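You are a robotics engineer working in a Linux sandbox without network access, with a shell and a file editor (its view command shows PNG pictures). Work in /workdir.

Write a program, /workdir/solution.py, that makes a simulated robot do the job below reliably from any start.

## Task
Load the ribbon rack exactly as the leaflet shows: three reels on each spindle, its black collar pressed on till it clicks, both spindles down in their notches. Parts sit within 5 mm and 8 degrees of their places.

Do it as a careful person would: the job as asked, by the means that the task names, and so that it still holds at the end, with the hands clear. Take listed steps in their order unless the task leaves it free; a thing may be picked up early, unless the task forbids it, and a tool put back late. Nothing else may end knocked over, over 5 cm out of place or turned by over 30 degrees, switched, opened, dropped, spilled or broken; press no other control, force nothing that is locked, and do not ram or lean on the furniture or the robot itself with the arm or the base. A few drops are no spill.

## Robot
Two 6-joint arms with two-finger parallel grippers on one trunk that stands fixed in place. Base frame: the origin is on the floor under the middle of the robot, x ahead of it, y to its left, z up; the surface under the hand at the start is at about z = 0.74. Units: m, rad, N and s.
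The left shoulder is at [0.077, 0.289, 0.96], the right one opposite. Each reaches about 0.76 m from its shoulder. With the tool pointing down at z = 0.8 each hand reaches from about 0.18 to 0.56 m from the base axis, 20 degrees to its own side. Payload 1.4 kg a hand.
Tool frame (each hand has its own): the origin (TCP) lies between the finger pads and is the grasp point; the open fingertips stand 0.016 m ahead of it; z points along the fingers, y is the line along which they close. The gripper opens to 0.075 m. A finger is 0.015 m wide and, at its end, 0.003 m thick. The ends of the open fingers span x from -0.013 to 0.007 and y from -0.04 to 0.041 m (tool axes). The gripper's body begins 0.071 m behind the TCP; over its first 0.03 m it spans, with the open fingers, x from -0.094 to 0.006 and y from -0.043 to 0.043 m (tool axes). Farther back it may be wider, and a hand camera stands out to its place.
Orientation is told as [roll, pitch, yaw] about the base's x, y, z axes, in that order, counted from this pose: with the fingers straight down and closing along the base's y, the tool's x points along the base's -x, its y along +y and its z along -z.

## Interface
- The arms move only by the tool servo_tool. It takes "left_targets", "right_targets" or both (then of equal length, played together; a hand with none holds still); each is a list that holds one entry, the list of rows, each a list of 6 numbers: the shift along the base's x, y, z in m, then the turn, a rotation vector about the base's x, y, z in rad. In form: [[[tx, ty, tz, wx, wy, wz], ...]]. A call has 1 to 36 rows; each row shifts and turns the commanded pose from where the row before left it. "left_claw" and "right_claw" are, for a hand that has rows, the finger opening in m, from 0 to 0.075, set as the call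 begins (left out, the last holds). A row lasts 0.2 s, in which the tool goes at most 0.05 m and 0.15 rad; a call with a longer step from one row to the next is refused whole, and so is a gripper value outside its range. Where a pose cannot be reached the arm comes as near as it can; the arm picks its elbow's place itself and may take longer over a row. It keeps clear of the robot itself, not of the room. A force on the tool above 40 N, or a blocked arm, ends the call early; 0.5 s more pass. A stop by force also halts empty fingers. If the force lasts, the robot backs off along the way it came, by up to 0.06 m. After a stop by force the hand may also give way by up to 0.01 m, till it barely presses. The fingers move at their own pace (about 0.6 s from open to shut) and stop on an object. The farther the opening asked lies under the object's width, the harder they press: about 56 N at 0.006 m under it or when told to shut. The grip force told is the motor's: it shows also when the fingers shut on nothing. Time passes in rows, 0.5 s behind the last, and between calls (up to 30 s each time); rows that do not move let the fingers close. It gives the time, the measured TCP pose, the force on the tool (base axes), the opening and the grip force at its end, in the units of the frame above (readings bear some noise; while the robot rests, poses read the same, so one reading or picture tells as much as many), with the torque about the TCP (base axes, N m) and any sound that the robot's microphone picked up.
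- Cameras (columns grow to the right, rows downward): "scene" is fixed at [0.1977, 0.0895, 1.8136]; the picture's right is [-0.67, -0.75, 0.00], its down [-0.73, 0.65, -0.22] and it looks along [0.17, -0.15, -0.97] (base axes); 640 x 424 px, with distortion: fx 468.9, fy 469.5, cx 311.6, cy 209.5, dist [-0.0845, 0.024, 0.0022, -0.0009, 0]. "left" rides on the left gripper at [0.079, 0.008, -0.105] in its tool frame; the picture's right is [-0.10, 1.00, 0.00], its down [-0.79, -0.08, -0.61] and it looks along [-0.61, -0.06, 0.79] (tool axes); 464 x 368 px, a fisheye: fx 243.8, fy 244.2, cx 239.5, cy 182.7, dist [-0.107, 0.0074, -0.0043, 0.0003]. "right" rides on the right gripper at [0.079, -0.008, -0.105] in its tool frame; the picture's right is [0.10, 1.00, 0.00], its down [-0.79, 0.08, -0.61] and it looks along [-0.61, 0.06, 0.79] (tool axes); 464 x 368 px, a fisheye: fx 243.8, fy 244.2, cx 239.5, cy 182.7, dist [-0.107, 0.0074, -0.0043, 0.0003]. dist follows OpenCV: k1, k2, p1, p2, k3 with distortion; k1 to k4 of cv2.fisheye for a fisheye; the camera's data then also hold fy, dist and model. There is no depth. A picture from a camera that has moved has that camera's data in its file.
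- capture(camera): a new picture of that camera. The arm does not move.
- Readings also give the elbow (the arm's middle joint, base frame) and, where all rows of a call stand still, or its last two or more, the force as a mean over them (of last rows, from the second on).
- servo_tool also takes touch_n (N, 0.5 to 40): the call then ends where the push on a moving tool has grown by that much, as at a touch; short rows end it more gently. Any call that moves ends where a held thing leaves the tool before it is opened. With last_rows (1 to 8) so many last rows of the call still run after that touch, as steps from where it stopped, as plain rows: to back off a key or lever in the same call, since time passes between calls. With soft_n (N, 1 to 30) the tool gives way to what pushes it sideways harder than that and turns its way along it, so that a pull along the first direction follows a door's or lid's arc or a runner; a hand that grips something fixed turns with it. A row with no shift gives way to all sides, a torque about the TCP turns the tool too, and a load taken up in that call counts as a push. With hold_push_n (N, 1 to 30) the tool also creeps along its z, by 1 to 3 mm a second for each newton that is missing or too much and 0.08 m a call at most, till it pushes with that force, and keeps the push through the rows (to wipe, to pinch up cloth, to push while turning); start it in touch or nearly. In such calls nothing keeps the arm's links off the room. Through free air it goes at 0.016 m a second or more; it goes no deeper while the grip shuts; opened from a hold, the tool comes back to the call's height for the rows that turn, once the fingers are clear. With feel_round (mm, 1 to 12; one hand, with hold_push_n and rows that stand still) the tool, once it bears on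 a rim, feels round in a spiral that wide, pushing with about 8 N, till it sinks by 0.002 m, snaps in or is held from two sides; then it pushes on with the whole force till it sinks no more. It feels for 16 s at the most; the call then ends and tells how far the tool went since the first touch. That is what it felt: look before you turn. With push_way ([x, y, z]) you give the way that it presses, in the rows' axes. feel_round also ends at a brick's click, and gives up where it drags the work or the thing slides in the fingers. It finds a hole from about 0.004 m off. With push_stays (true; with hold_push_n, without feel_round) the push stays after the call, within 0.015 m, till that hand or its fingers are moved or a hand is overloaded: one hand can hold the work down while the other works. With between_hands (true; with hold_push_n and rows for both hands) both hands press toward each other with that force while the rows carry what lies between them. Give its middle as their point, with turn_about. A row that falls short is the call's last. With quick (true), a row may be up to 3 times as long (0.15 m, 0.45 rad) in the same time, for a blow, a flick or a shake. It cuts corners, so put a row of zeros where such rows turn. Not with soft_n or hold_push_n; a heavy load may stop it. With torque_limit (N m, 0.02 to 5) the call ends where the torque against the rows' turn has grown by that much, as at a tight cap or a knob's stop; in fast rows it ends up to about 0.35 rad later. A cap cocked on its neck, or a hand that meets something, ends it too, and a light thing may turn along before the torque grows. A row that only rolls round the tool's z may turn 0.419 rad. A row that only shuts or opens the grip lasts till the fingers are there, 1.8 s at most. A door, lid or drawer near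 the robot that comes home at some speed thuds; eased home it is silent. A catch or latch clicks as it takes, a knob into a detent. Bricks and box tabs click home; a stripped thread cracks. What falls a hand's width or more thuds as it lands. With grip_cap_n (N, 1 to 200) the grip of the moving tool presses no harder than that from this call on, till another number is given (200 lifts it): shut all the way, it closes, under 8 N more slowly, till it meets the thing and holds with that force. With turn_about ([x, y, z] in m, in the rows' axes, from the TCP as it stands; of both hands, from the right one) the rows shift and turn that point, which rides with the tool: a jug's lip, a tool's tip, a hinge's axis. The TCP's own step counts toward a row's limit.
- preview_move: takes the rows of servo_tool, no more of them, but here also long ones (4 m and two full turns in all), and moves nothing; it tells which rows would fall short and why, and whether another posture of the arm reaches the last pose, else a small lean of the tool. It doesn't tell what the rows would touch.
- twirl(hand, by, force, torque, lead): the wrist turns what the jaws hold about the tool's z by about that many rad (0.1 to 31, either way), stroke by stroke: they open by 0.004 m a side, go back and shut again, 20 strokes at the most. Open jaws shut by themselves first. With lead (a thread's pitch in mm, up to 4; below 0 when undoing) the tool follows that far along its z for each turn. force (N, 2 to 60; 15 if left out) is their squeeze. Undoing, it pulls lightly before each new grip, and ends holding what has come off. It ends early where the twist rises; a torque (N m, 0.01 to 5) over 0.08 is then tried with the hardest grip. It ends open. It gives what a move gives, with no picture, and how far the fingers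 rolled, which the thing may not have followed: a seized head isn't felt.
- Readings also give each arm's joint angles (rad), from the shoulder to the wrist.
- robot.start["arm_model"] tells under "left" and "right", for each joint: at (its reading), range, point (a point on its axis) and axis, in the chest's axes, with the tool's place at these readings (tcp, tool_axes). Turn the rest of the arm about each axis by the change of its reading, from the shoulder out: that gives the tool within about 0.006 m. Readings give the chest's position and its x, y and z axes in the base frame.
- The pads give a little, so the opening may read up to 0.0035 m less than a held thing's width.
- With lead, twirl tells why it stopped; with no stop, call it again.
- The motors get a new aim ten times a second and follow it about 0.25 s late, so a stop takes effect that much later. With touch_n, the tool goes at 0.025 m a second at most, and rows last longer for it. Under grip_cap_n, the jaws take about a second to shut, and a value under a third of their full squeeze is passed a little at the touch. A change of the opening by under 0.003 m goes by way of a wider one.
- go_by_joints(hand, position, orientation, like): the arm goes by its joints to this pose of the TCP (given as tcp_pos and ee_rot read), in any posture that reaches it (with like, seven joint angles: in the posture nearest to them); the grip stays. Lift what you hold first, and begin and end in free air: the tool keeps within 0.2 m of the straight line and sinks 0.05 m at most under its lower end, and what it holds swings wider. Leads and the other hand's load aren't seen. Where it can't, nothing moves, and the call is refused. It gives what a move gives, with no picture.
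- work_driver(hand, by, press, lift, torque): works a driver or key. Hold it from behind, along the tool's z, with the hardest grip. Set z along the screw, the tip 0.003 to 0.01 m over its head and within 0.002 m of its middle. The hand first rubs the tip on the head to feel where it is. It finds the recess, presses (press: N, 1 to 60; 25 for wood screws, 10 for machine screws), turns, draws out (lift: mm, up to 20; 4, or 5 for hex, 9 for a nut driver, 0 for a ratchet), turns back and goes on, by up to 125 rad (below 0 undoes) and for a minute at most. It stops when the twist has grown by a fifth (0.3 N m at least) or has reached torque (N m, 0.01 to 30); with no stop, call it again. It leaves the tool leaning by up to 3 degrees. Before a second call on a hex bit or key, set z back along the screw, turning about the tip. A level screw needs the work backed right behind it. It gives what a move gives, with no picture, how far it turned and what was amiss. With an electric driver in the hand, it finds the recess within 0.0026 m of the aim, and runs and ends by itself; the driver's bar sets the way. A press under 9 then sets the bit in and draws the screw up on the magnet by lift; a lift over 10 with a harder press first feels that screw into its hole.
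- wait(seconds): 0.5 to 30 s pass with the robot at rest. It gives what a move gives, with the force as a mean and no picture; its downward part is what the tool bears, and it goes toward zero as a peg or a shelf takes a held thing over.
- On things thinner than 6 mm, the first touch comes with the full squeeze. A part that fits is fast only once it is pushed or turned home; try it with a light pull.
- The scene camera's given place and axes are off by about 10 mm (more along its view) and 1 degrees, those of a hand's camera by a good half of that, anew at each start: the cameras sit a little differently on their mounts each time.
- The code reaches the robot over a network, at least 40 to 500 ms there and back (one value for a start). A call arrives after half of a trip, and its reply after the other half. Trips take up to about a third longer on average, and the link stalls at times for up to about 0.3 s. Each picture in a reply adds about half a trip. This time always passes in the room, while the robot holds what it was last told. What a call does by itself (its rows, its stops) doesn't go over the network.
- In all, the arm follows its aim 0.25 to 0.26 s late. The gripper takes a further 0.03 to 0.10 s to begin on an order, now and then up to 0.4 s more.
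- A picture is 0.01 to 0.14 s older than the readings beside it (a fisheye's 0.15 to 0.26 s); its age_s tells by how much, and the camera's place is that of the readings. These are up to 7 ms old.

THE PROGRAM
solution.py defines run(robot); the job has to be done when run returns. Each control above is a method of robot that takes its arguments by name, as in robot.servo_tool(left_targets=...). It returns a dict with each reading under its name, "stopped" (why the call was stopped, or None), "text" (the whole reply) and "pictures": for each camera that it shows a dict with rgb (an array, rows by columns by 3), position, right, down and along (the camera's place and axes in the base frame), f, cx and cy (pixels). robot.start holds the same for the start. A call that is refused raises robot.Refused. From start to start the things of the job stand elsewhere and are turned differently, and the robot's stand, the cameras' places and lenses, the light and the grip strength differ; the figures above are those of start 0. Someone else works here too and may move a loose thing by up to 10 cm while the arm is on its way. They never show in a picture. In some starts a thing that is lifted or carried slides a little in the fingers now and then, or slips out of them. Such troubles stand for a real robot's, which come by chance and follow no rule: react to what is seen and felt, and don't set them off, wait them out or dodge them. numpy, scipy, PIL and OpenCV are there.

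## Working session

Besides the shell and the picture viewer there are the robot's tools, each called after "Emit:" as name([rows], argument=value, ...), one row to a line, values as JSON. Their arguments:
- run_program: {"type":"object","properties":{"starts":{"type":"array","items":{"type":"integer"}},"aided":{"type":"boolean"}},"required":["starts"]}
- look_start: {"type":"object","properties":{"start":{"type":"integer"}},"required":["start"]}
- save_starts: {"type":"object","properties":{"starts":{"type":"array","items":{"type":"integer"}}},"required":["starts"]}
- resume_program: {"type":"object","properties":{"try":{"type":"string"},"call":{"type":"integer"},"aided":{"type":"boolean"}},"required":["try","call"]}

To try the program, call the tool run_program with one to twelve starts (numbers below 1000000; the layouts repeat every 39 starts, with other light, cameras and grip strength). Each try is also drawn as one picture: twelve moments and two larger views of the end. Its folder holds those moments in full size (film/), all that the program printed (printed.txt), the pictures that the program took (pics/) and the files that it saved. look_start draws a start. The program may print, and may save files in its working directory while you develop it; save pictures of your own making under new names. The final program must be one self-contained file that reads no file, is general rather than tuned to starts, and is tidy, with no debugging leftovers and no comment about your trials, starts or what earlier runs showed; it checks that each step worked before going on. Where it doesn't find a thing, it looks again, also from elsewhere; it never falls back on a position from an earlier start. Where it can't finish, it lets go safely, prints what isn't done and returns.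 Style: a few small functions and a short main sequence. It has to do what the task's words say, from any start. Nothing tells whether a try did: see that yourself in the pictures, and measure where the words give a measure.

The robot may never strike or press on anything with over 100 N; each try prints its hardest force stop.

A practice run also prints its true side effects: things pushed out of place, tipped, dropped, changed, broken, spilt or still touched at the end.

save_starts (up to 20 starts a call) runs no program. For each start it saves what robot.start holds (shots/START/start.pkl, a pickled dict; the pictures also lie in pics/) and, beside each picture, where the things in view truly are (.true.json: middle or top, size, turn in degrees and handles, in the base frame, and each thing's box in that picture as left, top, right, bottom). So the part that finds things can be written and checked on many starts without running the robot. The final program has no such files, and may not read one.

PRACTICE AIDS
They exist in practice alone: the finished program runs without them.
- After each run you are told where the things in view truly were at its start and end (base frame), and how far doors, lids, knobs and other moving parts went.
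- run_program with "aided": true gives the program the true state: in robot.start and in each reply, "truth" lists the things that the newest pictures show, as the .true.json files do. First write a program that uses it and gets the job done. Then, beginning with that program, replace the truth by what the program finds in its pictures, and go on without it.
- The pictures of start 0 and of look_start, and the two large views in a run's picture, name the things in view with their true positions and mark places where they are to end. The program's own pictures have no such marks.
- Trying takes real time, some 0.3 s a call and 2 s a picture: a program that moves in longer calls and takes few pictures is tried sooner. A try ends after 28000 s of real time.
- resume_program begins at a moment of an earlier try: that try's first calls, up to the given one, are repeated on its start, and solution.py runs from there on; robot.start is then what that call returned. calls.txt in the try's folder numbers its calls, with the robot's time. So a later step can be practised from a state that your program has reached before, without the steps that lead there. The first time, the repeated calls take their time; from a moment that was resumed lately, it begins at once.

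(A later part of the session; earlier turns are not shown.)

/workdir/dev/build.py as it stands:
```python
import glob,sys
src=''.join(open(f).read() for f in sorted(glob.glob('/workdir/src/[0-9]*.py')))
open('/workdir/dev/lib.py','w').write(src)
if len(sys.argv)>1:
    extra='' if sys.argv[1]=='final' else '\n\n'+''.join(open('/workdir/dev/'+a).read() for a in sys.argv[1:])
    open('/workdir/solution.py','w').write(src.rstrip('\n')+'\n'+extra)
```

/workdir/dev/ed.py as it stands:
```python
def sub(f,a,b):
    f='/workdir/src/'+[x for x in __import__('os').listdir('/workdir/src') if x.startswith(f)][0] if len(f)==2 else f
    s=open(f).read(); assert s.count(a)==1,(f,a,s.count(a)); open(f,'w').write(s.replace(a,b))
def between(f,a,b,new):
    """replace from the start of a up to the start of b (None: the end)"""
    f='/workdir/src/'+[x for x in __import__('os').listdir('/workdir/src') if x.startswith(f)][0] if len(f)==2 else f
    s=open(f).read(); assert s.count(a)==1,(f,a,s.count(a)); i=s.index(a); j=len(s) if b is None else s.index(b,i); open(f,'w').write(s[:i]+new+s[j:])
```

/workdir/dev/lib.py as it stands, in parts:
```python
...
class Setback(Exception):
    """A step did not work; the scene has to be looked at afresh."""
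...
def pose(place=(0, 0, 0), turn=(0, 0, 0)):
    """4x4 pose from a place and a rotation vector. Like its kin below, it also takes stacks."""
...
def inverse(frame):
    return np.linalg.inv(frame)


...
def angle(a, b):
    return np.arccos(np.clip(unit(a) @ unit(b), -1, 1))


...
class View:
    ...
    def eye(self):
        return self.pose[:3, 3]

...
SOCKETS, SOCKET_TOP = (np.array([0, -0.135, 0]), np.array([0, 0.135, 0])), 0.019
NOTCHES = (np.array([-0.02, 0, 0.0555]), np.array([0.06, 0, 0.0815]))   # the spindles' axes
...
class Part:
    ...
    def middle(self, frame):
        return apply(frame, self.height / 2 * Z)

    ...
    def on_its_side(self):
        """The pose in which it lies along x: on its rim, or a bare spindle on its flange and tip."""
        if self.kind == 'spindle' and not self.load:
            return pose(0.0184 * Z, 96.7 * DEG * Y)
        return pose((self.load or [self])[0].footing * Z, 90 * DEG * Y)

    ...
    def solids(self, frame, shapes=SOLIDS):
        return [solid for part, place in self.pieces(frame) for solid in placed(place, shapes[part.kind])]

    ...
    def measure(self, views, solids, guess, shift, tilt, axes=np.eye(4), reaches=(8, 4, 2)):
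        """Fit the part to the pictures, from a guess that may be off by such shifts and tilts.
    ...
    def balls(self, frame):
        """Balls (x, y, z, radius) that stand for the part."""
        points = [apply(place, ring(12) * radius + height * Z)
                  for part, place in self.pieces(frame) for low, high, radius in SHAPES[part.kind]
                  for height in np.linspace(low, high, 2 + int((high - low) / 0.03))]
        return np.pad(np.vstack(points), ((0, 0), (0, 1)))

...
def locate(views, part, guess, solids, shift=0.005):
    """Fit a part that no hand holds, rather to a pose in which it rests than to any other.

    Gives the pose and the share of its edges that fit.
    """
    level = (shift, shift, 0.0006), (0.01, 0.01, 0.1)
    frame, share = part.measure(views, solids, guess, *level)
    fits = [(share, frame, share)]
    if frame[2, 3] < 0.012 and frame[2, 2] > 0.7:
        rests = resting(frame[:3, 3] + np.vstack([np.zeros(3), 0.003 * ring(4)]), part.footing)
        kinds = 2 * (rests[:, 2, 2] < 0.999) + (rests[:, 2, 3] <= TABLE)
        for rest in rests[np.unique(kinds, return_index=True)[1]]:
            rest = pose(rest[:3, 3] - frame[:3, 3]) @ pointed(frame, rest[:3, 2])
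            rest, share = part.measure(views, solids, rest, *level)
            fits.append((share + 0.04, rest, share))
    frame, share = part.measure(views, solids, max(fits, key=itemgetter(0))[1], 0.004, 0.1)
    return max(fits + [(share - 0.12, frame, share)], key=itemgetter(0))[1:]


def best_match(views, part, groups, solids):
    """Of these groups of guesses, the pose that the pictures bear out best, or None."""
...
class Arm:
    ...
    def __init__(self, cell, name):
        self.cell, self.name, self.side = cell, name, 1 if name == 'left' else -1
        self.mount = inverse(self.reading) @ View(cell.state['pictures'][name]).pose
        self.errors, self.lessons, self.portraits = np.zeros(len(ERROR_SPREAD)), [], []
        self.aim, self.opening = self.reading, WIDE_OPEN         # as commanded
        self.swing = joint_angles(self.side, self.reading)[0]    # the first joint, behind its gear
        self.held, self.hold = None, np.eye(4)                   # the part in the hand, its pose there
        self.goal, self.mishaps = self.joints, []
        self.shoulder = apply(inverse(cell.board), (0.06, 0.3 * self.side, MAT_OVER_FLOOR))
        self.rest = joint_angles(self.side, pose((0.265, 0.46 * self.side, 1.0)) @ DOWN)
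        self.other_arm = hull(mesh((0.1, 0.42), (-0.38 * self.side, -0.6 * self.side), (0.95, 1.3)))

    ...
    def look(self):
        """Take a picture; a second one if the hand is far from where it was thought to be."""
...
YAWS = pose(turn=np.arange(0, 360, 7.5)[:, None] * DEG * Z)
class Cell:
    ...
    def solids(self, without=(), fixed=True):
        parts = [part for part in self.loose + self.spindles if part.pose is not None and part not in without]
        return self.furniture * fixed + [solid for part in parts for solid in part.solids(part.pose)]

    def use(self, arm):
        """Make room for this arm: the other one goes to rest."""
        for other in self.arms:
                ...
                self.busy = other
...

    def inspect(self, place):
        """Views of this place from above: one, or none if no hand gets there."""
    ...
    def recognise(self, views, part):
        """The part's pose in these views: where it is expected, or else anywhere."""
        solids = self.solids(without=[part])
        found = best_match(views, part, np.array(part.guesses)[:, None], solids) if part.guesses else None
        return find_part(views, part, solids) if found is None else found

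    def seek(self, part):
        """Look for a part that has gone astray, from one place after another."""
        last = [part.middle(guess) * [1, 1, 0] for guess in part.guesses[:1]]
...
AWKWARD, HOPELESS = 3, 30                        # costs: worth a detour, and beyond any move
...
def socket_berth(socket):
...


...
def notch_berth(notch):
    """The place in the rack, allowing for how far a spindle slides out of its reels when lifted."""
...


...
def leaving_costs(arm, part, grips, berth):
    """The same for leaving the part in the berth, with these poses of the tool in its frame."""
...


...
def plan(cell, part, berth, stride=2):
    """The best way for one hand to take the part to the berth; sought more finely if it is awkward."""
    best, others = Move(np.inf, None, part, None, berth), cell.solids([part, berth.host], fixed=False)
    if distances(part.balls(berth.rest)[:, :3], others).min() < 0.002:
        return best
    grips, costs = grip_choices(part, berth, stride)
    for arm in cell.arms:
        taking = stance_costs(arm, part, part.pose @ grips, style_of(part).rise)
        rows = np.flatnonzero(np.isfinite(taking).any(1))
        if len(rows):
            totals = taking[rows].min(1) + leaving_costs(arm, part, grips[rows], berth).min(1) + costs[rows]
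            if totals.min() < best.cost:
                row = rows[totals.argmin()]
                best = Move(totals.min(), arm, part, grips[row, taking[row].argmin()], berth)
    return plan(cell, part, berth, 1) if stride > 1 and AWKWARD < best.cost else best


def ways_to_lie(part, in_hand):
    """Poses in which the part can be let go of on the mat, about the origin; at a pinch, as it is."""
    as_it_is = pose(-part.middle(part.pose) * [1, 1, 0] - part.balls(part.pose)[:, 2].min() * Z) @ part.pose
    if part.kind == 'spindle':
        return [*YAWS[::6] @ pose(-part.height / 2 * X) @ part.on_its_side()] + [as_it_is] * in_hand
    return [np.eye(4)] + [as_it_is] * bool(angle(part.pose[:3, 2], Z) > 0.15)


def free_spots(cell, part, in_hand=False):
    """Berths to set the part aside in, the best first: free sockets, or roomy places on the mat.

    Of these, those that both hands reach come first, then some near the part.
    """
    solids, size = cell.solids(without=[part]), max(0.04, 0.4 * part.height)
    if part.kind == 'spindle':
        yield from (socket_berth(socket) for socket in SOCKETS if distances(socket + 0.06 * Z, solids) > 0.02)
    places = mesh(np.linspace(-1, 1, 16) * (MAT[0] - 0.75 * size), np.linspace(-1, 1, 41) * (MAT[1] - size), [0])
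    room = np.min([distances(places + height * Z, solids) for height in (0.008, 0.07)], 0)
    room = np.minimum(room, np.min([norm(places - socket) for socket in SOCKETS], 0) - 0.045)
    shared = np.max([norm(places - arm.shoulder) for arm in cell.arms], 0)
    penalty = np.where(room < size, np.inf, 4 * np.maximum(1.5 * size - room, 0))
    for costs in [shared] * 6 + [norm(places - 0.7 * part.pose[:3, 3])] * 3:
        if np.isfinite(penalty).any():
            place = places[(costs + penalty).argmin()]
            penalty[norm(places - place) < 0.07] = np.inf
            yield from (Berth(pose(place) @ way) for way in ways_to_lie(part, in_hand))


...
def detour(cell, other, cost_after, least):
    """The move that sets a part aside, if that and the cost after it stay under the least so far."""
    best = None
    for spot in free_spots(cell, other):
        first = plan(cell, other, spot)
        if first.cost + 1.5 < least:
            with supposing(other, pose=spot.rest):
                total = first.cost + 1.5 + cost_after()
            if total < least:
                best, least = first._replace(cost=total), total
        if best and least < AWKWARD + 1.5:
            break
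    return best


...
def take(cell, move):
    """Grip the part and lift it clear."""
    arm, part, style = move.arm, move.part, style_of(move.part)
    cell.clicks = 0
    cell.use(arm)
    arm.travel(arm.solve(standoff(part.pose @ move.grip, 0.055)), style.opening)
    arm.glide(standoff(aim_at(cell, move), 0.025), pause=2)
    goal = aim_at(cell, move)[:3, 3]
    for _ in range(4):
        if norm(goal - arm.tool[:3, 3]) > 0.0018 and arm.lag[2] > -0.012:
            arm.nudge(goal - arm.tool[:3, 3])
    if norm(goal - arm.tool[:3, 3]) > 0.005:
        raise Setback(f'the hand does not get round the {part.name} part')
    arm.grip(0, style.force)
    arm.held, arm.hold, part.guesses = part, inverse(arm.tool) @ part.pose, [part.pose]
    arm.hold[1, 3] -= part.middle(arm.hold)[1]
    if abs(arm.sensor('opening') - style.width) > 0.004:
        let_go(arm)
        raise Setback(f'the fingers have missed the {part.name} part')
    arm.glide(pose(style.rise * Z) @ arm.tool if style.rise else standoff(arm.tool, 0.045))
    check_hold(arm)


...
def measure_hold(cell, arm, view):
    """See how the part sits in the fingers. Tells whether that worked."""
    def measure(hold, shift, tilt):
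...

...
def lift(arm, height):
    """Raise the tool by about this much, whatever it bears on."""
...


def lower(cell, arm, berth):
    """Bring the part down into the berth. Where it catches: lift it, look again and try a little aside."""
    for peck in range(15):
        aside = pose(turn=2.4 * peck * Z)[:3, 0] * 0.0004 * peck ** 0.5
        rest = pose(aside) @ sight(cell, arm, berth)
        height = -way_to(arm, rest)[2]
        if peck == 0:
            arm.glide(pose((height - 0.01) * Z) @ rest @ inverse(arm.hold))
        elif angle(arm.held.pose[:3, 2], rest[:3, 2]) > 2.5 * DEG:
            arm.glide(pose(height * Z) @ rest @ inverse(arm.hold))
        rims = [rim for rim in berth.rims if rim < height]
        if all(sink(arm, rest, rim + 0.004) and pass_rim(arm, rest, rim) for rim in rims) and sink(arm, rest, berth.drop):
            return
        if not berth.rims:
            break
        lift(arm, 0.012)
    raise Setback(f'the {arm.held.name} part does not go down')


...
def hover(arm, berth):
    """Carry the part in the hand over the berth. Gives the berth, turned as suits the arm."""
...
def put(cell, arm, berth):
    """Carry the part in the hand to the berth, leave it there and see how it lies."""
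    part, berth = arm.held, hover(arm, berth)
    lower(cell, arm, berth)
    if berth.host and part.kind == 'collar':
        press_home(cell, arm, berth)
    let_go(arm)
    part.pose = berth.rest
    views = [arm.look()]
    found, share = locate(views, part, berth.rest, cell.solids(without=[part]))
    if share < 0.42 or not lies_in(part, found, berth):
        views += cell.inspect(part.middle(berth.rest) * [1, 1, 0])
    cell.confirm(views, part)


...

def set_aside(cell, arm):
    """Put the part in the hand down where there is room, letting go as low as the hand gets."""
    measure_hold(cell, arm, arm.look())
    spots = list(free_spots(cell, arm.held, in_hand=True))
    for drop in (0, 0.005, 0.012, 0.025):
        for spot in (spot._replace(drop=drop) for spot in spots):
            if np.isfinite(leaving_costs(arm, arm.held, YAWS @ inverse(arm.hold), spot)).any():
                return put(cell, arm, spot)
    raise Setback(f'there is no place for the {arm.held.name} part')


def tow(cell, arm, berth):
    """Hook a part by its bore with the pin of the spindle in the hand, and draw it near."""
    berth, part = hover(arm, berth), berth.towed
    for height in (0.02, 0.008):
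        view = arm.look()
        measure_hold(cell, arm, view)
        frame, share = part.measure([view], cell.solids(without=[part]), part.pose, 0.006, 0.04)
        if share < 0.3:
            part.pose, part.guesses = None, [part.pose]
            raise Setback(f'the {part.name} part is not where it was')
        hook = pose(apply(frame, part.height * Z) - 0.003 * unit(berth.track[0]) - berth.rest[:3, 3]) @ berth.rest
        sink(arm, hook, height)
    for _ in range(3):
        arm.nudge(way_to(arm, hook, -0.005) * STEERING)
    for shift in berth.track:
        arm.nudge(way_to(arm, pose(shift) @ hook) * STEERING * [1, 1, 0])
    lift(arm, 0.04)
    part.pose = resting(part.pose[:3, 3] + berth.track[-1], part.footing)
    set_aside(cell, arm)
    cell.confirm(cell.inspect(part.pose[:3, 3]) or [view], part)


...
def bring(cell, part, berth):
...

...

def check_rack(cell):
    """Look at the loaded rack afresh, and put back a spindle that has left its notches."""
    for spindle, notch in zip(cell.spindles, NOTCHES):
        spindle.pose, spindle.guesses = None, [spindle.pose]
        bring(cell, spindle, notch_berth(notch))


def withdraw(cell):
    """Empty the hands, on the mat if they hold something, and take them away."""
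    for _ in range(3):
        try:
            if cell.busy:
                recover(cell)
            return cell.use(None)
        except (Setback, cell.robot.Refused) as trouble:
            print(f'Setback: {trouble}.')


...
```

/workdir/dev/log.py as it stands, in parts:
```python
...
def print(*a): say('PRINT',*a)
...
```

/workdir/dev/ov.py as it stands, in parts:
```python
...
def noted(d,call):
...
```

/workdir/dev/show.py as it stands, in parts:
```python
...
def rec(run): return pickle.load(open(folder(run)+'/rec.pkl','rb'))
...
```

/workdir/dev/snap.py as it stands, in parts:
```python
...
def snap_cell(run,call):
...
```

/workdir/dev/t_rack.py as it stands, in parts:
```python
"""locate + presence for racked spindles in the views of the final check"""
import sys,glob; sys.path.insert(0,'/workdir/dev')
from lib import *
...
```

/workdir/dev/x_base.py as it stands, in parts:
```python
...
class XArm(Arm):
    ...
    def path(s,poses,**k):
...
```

```bash
cd /workdir && cat > /tmp/e3.py <<'EOF'
import sys; sys.path.insert(0,'/workdir/dev')
from ed import *
between('09',"def ways_to_lie(","    solids, size = cell.solids(without=[part])",'''def as_it_is(part):
    """The part, turned as it is now, on the mat at the origin."""
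    return pose(-part.middle(part.pose) * [1, 1, 0] - part.balls(part.pose)[:, 2].min() * Z) @ part.pose


def ways_to_lie(part):
    """Poses in which the part can lie on the mat at the origin."""
    if part.kind == 'spindle':
        return YAWS[::6] @ pose(-part.height / 2 * X) @ part.on_its_side()
    return [np.eye(4)] + [as_it_is(part)] * bool(angle(part.pose[:3, 2], Z) > 0.15)


def free_spots(cell, part, ways):
    """Berths to set the part aside in, the best first: free sockets, or roomy places on the mat.

    Of these, those that both hands reach come first, then some near the part.
    """
''')
sub('09',"for way in ways_to_lie(part, in_hand))","for way in ways)")
sub('09',"for spot in free_spots(cell, other):","for spot in free_spots(cell, other, ways_to_lie(other)):")
sub('09','''            if totals.min() < best.cost:
''','''            if berth.towed:                      # a hook has to be stood in a socket afterwards
                standing = [leaving_costs(arm, part, grips[rows], socket_berth(socket)) for socket in SOCKETS]
                totals += np.minimum(np.min(standing, (0, 2)), 2 * AWKWARD)
            if totals.min() < best.cost:
''')
between('10',"def set_aside(","def tow(",'''def set_aside(cell, arm):
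    """Put the part in the hand down where there is room, letting go as low as the hand gets.

    A socket serves only while the hold is well known and has not failed twice.
    """
    part, sure = arm.held, measure_hold(cell, arm, arm.look()) and arm.tries < 2
    for ways in (ways_to_lie(part), [as_it_is(part)]):
        spots = [spot for spot in free_spots(cell, part, ways) if sure or not spot.rims]
        for spot in (spot._replace(drop=drop) for drop in (0, 0.005, 0.012, 0.025) for spot in spots):
            if np.isfinite(leaving_costs(arm, part, YAWS @ inverse(arm.hold), spot)).any():
                return put(cell, arm, spot)
    raise Setback(f'there is no place for the {part.name} part')


''')
sub('10','''    part, berth = arm.held, hover(arm, berth)
    lower(''','''    arm.tries += 1
    part, berth = arm.held, hover(arm, berth)
    lower(''')
sub('10',"    cell.clicks = 0\n    cell.use(arm)","    cell.clicks = arm.tries = 0\n    cell.use(arm)")
sub('07',"        self.goal, self.mishaps = self.joints, []\n","        self.tries = 0                                           # at putting that part down\n        self.goal, self.mishaps = self.joints, []\n")
sub('10','''        if not berth.rims:
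            break
        lift(arm, 0.012)''','''        if not berth.rims:                       # it has met the mat early
            return
        lift(arm, 0.012)''')
between('10',"def check_rack(","def withdraw(",'''def check_rack(cell):
    """Look at the loaded rack from both sides, and put back a spindle that has left its notches."""
    views = [view for side in (1, -1) for view in cell.inspect(np.array([0.02, 0.03 * side, 0]))]
    for spindle, notch in zip(cell.spindles, NOTCHES):
        spindle.guesses = [spindle.pose]
        spindle.pose = cell.recognise(views, spindle) if views else None
        bring(cell, spindle, notch_berth(notch))


''')
sub('08','''        solids = self.solids(without=[part])
        found = best_match(''','''        solids = self.solids(without=[part])
        for guess in part.guesses if part.load else []:
            found, share = locate(views, part, guess, solids)
            if share > 0.5:
                return found
        found = best_match(''')
sub('06','''    frame, share = part.measure(views, solids, max(fits, key=itemgetter(0))[1], 0.004, 0.1)
    return max(fits + [(share - 0.12, frame, share)], key=itemgetter(0))[1:]
''','''    _, best, share = max(fits, key=itemgetter(0))
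    reversed_too = share < 0.65 and part.kind == 'spindle' and not part.load
    for start in [best] + [best @ pose(part.height * Z, np.pi * X)] * reversed_too:
        frame, share = part.measure(views, solids, start, 0.004, 0.1)
        fits.append((share - 0.12, frame, share))
    return max(fits, key=itemgetter(0))[1:]
''')
EOF
python3 /tmp/e3.py; python3 dev/build.py; cat dev/t_rack.py; grep -n "spindle" runs/029*174/log.txt | sed -n 1,60p | cut -c1-210
```

```text
"""locate + presence for racked spindles in the views of the final check"""
import sys,glob; sys.path.insert(0,'/workdir/dev')
from lib import *
from show import rec
from ov import noted,mk
np.set_printoptions(precision=2,suppress=True,linewidth=200)
for s in (119,120,122,123,124,125,127,128,213):
    L=open('/workdir/runs/029_start%d/log.txt'%s).read().split('\n')
    last=max(i for i,l in enumerate(L) if 'PUT spindle [60' in l)
    seek=[i for i,l in enumerate(L) if i>last and 'SEEK' in l][0]
    calls=[int(l.split()[0]) for l in L[seek:] if '  look' in l][:3]
    d=rec('29/%d'%s)
    for c in calls:
        v=noted(d,c); sp=[mk('spindle',list(n),notch_berth(k).rest) for n,k in zip(RECIPE,NOTCHES)]; out=[]
        for p,o in (sp,sp[::-1]):
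            so=RACK+o.solids(o.pose); f,sh=locate([v],p,p.pose,so)
            out.append('share %.2f pres %.2f off %s ang %.1f'%(sh,presence([v],p,f[None])[0],(p.middle(f)-p.middle(p.pose))*1e3,angle(f[:3,2],p.pose[:3,2])/DEG))
        print(s,c,(v.eye*1e3).round(),' | '.join(out))
23:  19    45s survey spindle (array([-67. , 181.7,  63. ]), 0)
28:  19    45s survey spindle (array([-160.9, -157.1,   54.4]), 0)
69:  42    87s TAKE spindle by right cost 0.5 lean 20 from [-160.7 -157.3   -9.1] to [ 107.3 -232.5   27.9]
72:  44    96s     loc spindle 0 0.73 [74.3 73.3 75.7] at [-161.2 -157.3   -9.4] moved [ 0.   0.  -0.3] axis [ 0.3  0.2 57.3]
75:  46    99s     loc spindle 0 0.81 [81.2 80.6 81.6] at [-160.9 -157.1   -9.1] moved [-0.1  0.2  0.3] axis [-0.1  0.2 57.3]
83:  52   110s     hold spindle True 0.82 best 0.82 [-0.4 -0.   1.  -0.2 -0.4  0.1] foot [ 102.9 -235.1   61.7]
88:  55   113s     hold spindle True 0.81 best 0.81 [ 0.  -0.   0.   0.   0.1 -0. ] foot [ 112.1 -234.3   42.1]
107:  72   133s     hold spindle True 0.81 best 0.81 [-0.2  0.  -0.4  0.1 -1.4 -0. ] foot [ -43.9 -202.1   53. ]
108:  72   133s PUT spindle [ 41.9 240.8   2.3]
111:  74   139s     hold spindle True 0.84 best 0.84 [ 0.4  0.1 -0.3  0.2 -0.6 -0.1] foot [ 41.7 241.4  37.6]
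119:  81   147s     loc spindle 0 0.10 [10.9  9.7 10.9] at [ 46.2 240.4   0.1] moved [ 39.  -13.7  10.1] axis [-0.1  0.4 57.3]
123:  84   159s     loc spindle 0 0.14 [14.1  6.4 17.3] at [ 43.3 241.8   1.4] moved [ 1.2 -0.  -0.7] axis [-31.6  11.6  46.4]
124:  84   159s     match spindle 2 None
125:  84   159s     match spindle 2 None
126:  84   159s     match spindle 2 (array([-89. , 261. ,  27.8]), array([ 55.6, -12.4,  -6.4]))
127:  84   159s PRINT Setback: the spindle part is not where it was.
129:  84   159s TAKE spindle by right cost 0.7 lean 30 from [-67.1 181.7  -0.5] to [  69.6 -354.9   24.7]
133:  87   178s     loc spindle 0 0.84 [81.5 83.7 78.3] at [-66.7 182.3  -0.5] moved [0.6 0.9 0. ] axis [ 0.3  0.3 57.3]
136:  89   181s     loc spindle 0 0.78 [78.1 77.6 77.8] at [-67.4 182.    0.1] moved [-0.6 -0.3  0.6] axis [ 0.3  0.2 57.3]
143:  94   193s     hold spindle True 0.81 best 0.81 [-0.6  0.   0.1 -0.2 -0.7  0.1] foot [  70.  -350.7   60.4]
148:  97   196s     hold spindle True 0.77 best 0.77 [-0.2  0.  -1.1  0.1  1.5 -0.1] foot [  71.8 -353.8   41.2]
167: 114   214s     hold spindle True 0.72 best 0.72 [-0.3 -0.   1.2 -0.  -1.   0. ] foot [ -62.8 -278.8   52.6]
168: 114   214s PUT spindle [   0.  -135.     1.5]
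171: 116   222s     hold spindle True 0.65 best 0.65 [-0.5  0.  -0.2 -0.1  1.5  0. ] foot [  -3.7 -136.7   45.5]
180: 123   230s   RIM spindle right 19 True calls 4
186: 128   236s     loc spindle 0 0.86 [81.5 85.9 81.5] at [   1.  -135.3   -0.1] moved [ 1.  -0.3 -1.6] axis [ 0.1 -0.  57.3]
187: 128   236s     loc spindle 0 0.86 [81.5 85.9 81.5] at [   1.  -135.3   -0.1] moved [ 1.  -0.3 -1.6] axis [ 0.1 -0.  57.3]
191: 130   240s TAKE spindle by left cost 3.5 lean 65 from [-89.  261.   27.8] to [  0.  135.    1.5]
195: 133   277s     loc spindle 0 0.46 [46.2 44.8] at [-89.1 259.8  27.3] moved [ 0.  -0.5 -0.4] axis [ 55.7 -11.8  -6.3]
198: 135   280s     loc spindle 0 0.53 [52.6 57.2] at [-88.5 260.   27.4] moved [ 0.5 -0.1 -0.4] axis [ 55.6 -12.1  -6.7]
204: 140   287s PRINT Setback: the fingers have missed the spindle part.
208: 142   289s TAKE spindle by left cost 3.8 lean 70 from [-88.5 260.   27.4] to [  0.  135.    1.5]
211: 144   322s     loc spindle 0 0.46 [45.6 51.5] at [-88.7 260.3  27.9] moved [-0.3  0.1  0.1] axis [ 55.5 -12.2  -7. ]
214: 146   324s     loc spindle 0 0.52 [51.5 52.5] at [-88.3 260.8  28.7] moved [ 0.1 -0.  -0. ] axis [ 55.3 -12.7  -7.7]
219: 149   330s PUT spindle [  0.  135.    1.5]
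222: 151   336s     hold spindle True 0.50 best 0.50 [-2.6 -0.1  1.   0.3  0.9 -1. ] foot [ -0.4 133.4  48.6]
229: 156   346s   RIM spindle left 19 False calls 3
233: 159   348s     hold spindle True 0.35 best 0.44 [ 6.2 -0.3  7.1 -0.1  4.9  0.2] foot [ -2.7 137.2  24.7]
234: 159   348s PRINT Setback: the spindle part sits askew in the fingers.
239: 162   357s     hold spindle True 0.22 best 0.47 [-7.3  0.3 -4.7  0.2 -5.7 -0.8] foot [ -3.5 133.6 159.5]
240: 162   357s PUT spindle [  0.  135.    1.5]
243: 164   366s     hold spindle True 0.52 best 0.52 [-0.2  0.   1.2 -0.  -0.3  0. ] foot [  3.7 134.5  44.4]
248: 167   374s   RIM spindle left 19 False calls 1
252: 170   376s     hold spindle True 0.45 best 0.48 [ 0.2 -0.  -0.4  0.   0.5 -0. ] foot [  0.5 137.8  32.4]
257: 173   383s   RIM spindle left 19 False calls 2
261: 176   386s     hold spindle True 0.45 best 0.49 [ 0.1 -0.1  0.2  0.   1.2 -0. ] foot [ -0.3 136.9  31.4]
269: 182   395s   RIM spindle left 19 False calls 5
273: 185   398s     hold spindle True 0.49 best 0.49 [ 0.1 -0.1  0.3 -0.   0.2  0.1] foot [  1.3 138.1  31.6]
277: 187   404s   RIM spindle left 19 False calls 1
281: 190   406s     hold spindle True 0.38 best 0.52 [-1.  -0.2  3.8  0.1 -1.1 -0.5] foot [  6.  134.5  31.6]
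288: 195   415s   RIM spindle left 19 False calls 4
292: 198   417s     hold spindle True 0.36 best 0.46 [ 0.5  0.4 -6.8  0.1 -1.1 -0.3] foot [ -5.4 140.4  32.6]
298: 202   426s   RIM spindle left 19 False calls 3
302: 205   428s     hold spindle True 0.43 best 0.45 [ 0.2  0.2 -1.1  0.1 -0.2 -0.1] foot [  1.3 138.9  31.6]
307: 208   436s   RIM spindle left 19 False calls 2
311: 211   438s     hold spindle True 0.43 best 0.46 [-0.5  0.  -0.3  0.1  2.  -0.2] foot [  0.2 138.1  34.1]
319: 217   448s   RIM spindle left 19 False calls 5
323: 220   450s     hold spindle True 0.33 best 0.45 [ 1.7  0.2 -2.8 -0.   0.5  0.1] foot [ -1.7 139.6  31.4]
324: 220   450s PRINT Setback: the spindle part sits askew in the fingers.
329: 223   459s     hold spindle True 0.35 best 0.42 [ 2.1  0.2 -2.5  0.  -0.3 -0.1] foot [ -6.9 140.3 151.9]
```

```bash
cd /workdir && cat > /tmp/t1.py <<'EOF'
import sys; sys.path.insert(0,'/workdir/dev')
from lib import *
from show import rec
from ov import noted,mk
from snap import snap_cell
np.set_printoptions(precision=2,suppress=True,linewidth=200)
d=rec('29/174'); c=snap_cell('29/174',130)
sp=[p for p in c.loose if p.kind=='spindle' and p.pose[2,2]<.5][0]; so=c.solids(without=[sp])
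for calls in ([81,84],[133],[135],[144],[146]):
    vs=[noted(d,k) for k in calls]
    f,sh=locate(vs,sp,sp.pose,so)
    g,sg=sp.measure(vs,so,sp.pose@pose(sp.height*Z,np.pi*X),.004,.1)
    g2,sg2=sp.measure(vs,so,g,.004,.1)
    print(calls,'%.2f'%sh,sp.middle(f)*1e3,f[:3,2],'| flipped %.2f %.2f'%(sg,sg2),sp.middle(g2)*1e3,g2[:3,2])
EOF
python3 /tmp/t1.py; python3 dev/tr.py 29/174 spindle 132
```

```text
[81, 84] 0.72 [-26.4  246.84  20.98] [-0.97  0.21  0.12] | flipped 0.73 0.71 [-26.39 246.79  21.06] [-0.97  0.21  0.13]
[133] 0.66 [-26.2  246.57  20.08] [-0.96  0.22  0.16] | flipped 0.62 0.63 [-26.07 246.66  20.49] [-0.96  0.22  0.17]
[135] 0.76 [-26.74 246.56  19.85] [-0.97  0.21  0.12] | flipped 0.75 0.76 [-26.75 246.5   19.63] [-0.97  0.21  0.12]
[144] 0.72 [-26.95 247.4   21.35] [-0.96  0.22  0.15] | flipped 0.73 0.72 [-26.9  247.48  21.54] [-0.96  0.23  0.15]
[146] 0.70 [-26.89 247.21  20.94] [-0.96  0.23  0.15] | flipped 0.70 0.69 [-26.91 247.23  20.96] [-0.96  0.23  0.15]
132 spindle [  -0. -134.   65.] t0 y111.0; spindle [-27. 247.  21.] t83 y125.0;
```

```bash
cd /workdir && cp -r src bak/src_11 && (timeout 400 python3 dev/dry.py "[18]" & timeout 400 python3 dev/dry.py "[5,9,2]"; wait) 2>&1 | cut -c1-900; python3 dev/build.py log.py; cat dev/maxset.txt; df -h /workdir | tail -1
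```

```text
5 views 8 spi:r6.0/120 spi:l1.8/-50 red:r0.2/10 whi:l0.6/20 gre:l0.8/20 col:r1.1/10 spi:r1.1/-40 spi:l0.3/20 blu:r0.1/10 yel:l0.5/20 pin:r0.0/10 col:l1.0/20 spi:r0.8/-60 | calls 214 sim 427s slack 0.05 cpu 83s
18 views 8 blu:r3.4/50 spi:r0.9/30 spi:r0.7/30 red:r4.1/30 red:l0.0/10 whi:l0.6/10 gre:l0.2/10 col:r4.5/45 col:l0.1/10 spi:r2.7/70 spi:r2.1/30 blu:l0.4/10 yel:l0.0/10 pin:r2.9/40 pin:l0.0/10 col:r2.1/20 col:l0.0/10 spi:l3.3/60 spi:l1.3/110 | calls 324 sim 611s slack 0.05 cpu 106s
9 views 8 blu:r3.8/0 spi:r0.9/30 red:r0.1/10 whi:l1.9/20 whi:r0.2/10 gre:l1.8/10 gre:r0.2/10 col:r0.5/20 spi:r1.1/-50 spi:l2.8/40 blu:r0.9/20 yel:l2.7/0 yel:r0.9/20 pin:r0.0/10 col:l1.8/10 col:r0.1/10 spi:r0.9/-50 | calls 266 sim 523s slack 0.09 cpu 57s
2 views 8 pin:l5.8/30 col:r3.1/10 spi:r0.0/10 red:r0.2/10 whi:l0.6/20 gre:l0.6/20 col:r0.3/10 spi:r1.1/-50 spi:l0.1/20 blu:r0.0/10 yel:l1.9/20 pin:r0.0/10 col:l0.8/20 spi:r0.9/-50 | calls 226 sim 444s slack 0.05 cpu 56s
8
/dev/vda        252G  8.1G   74G  10% /
```

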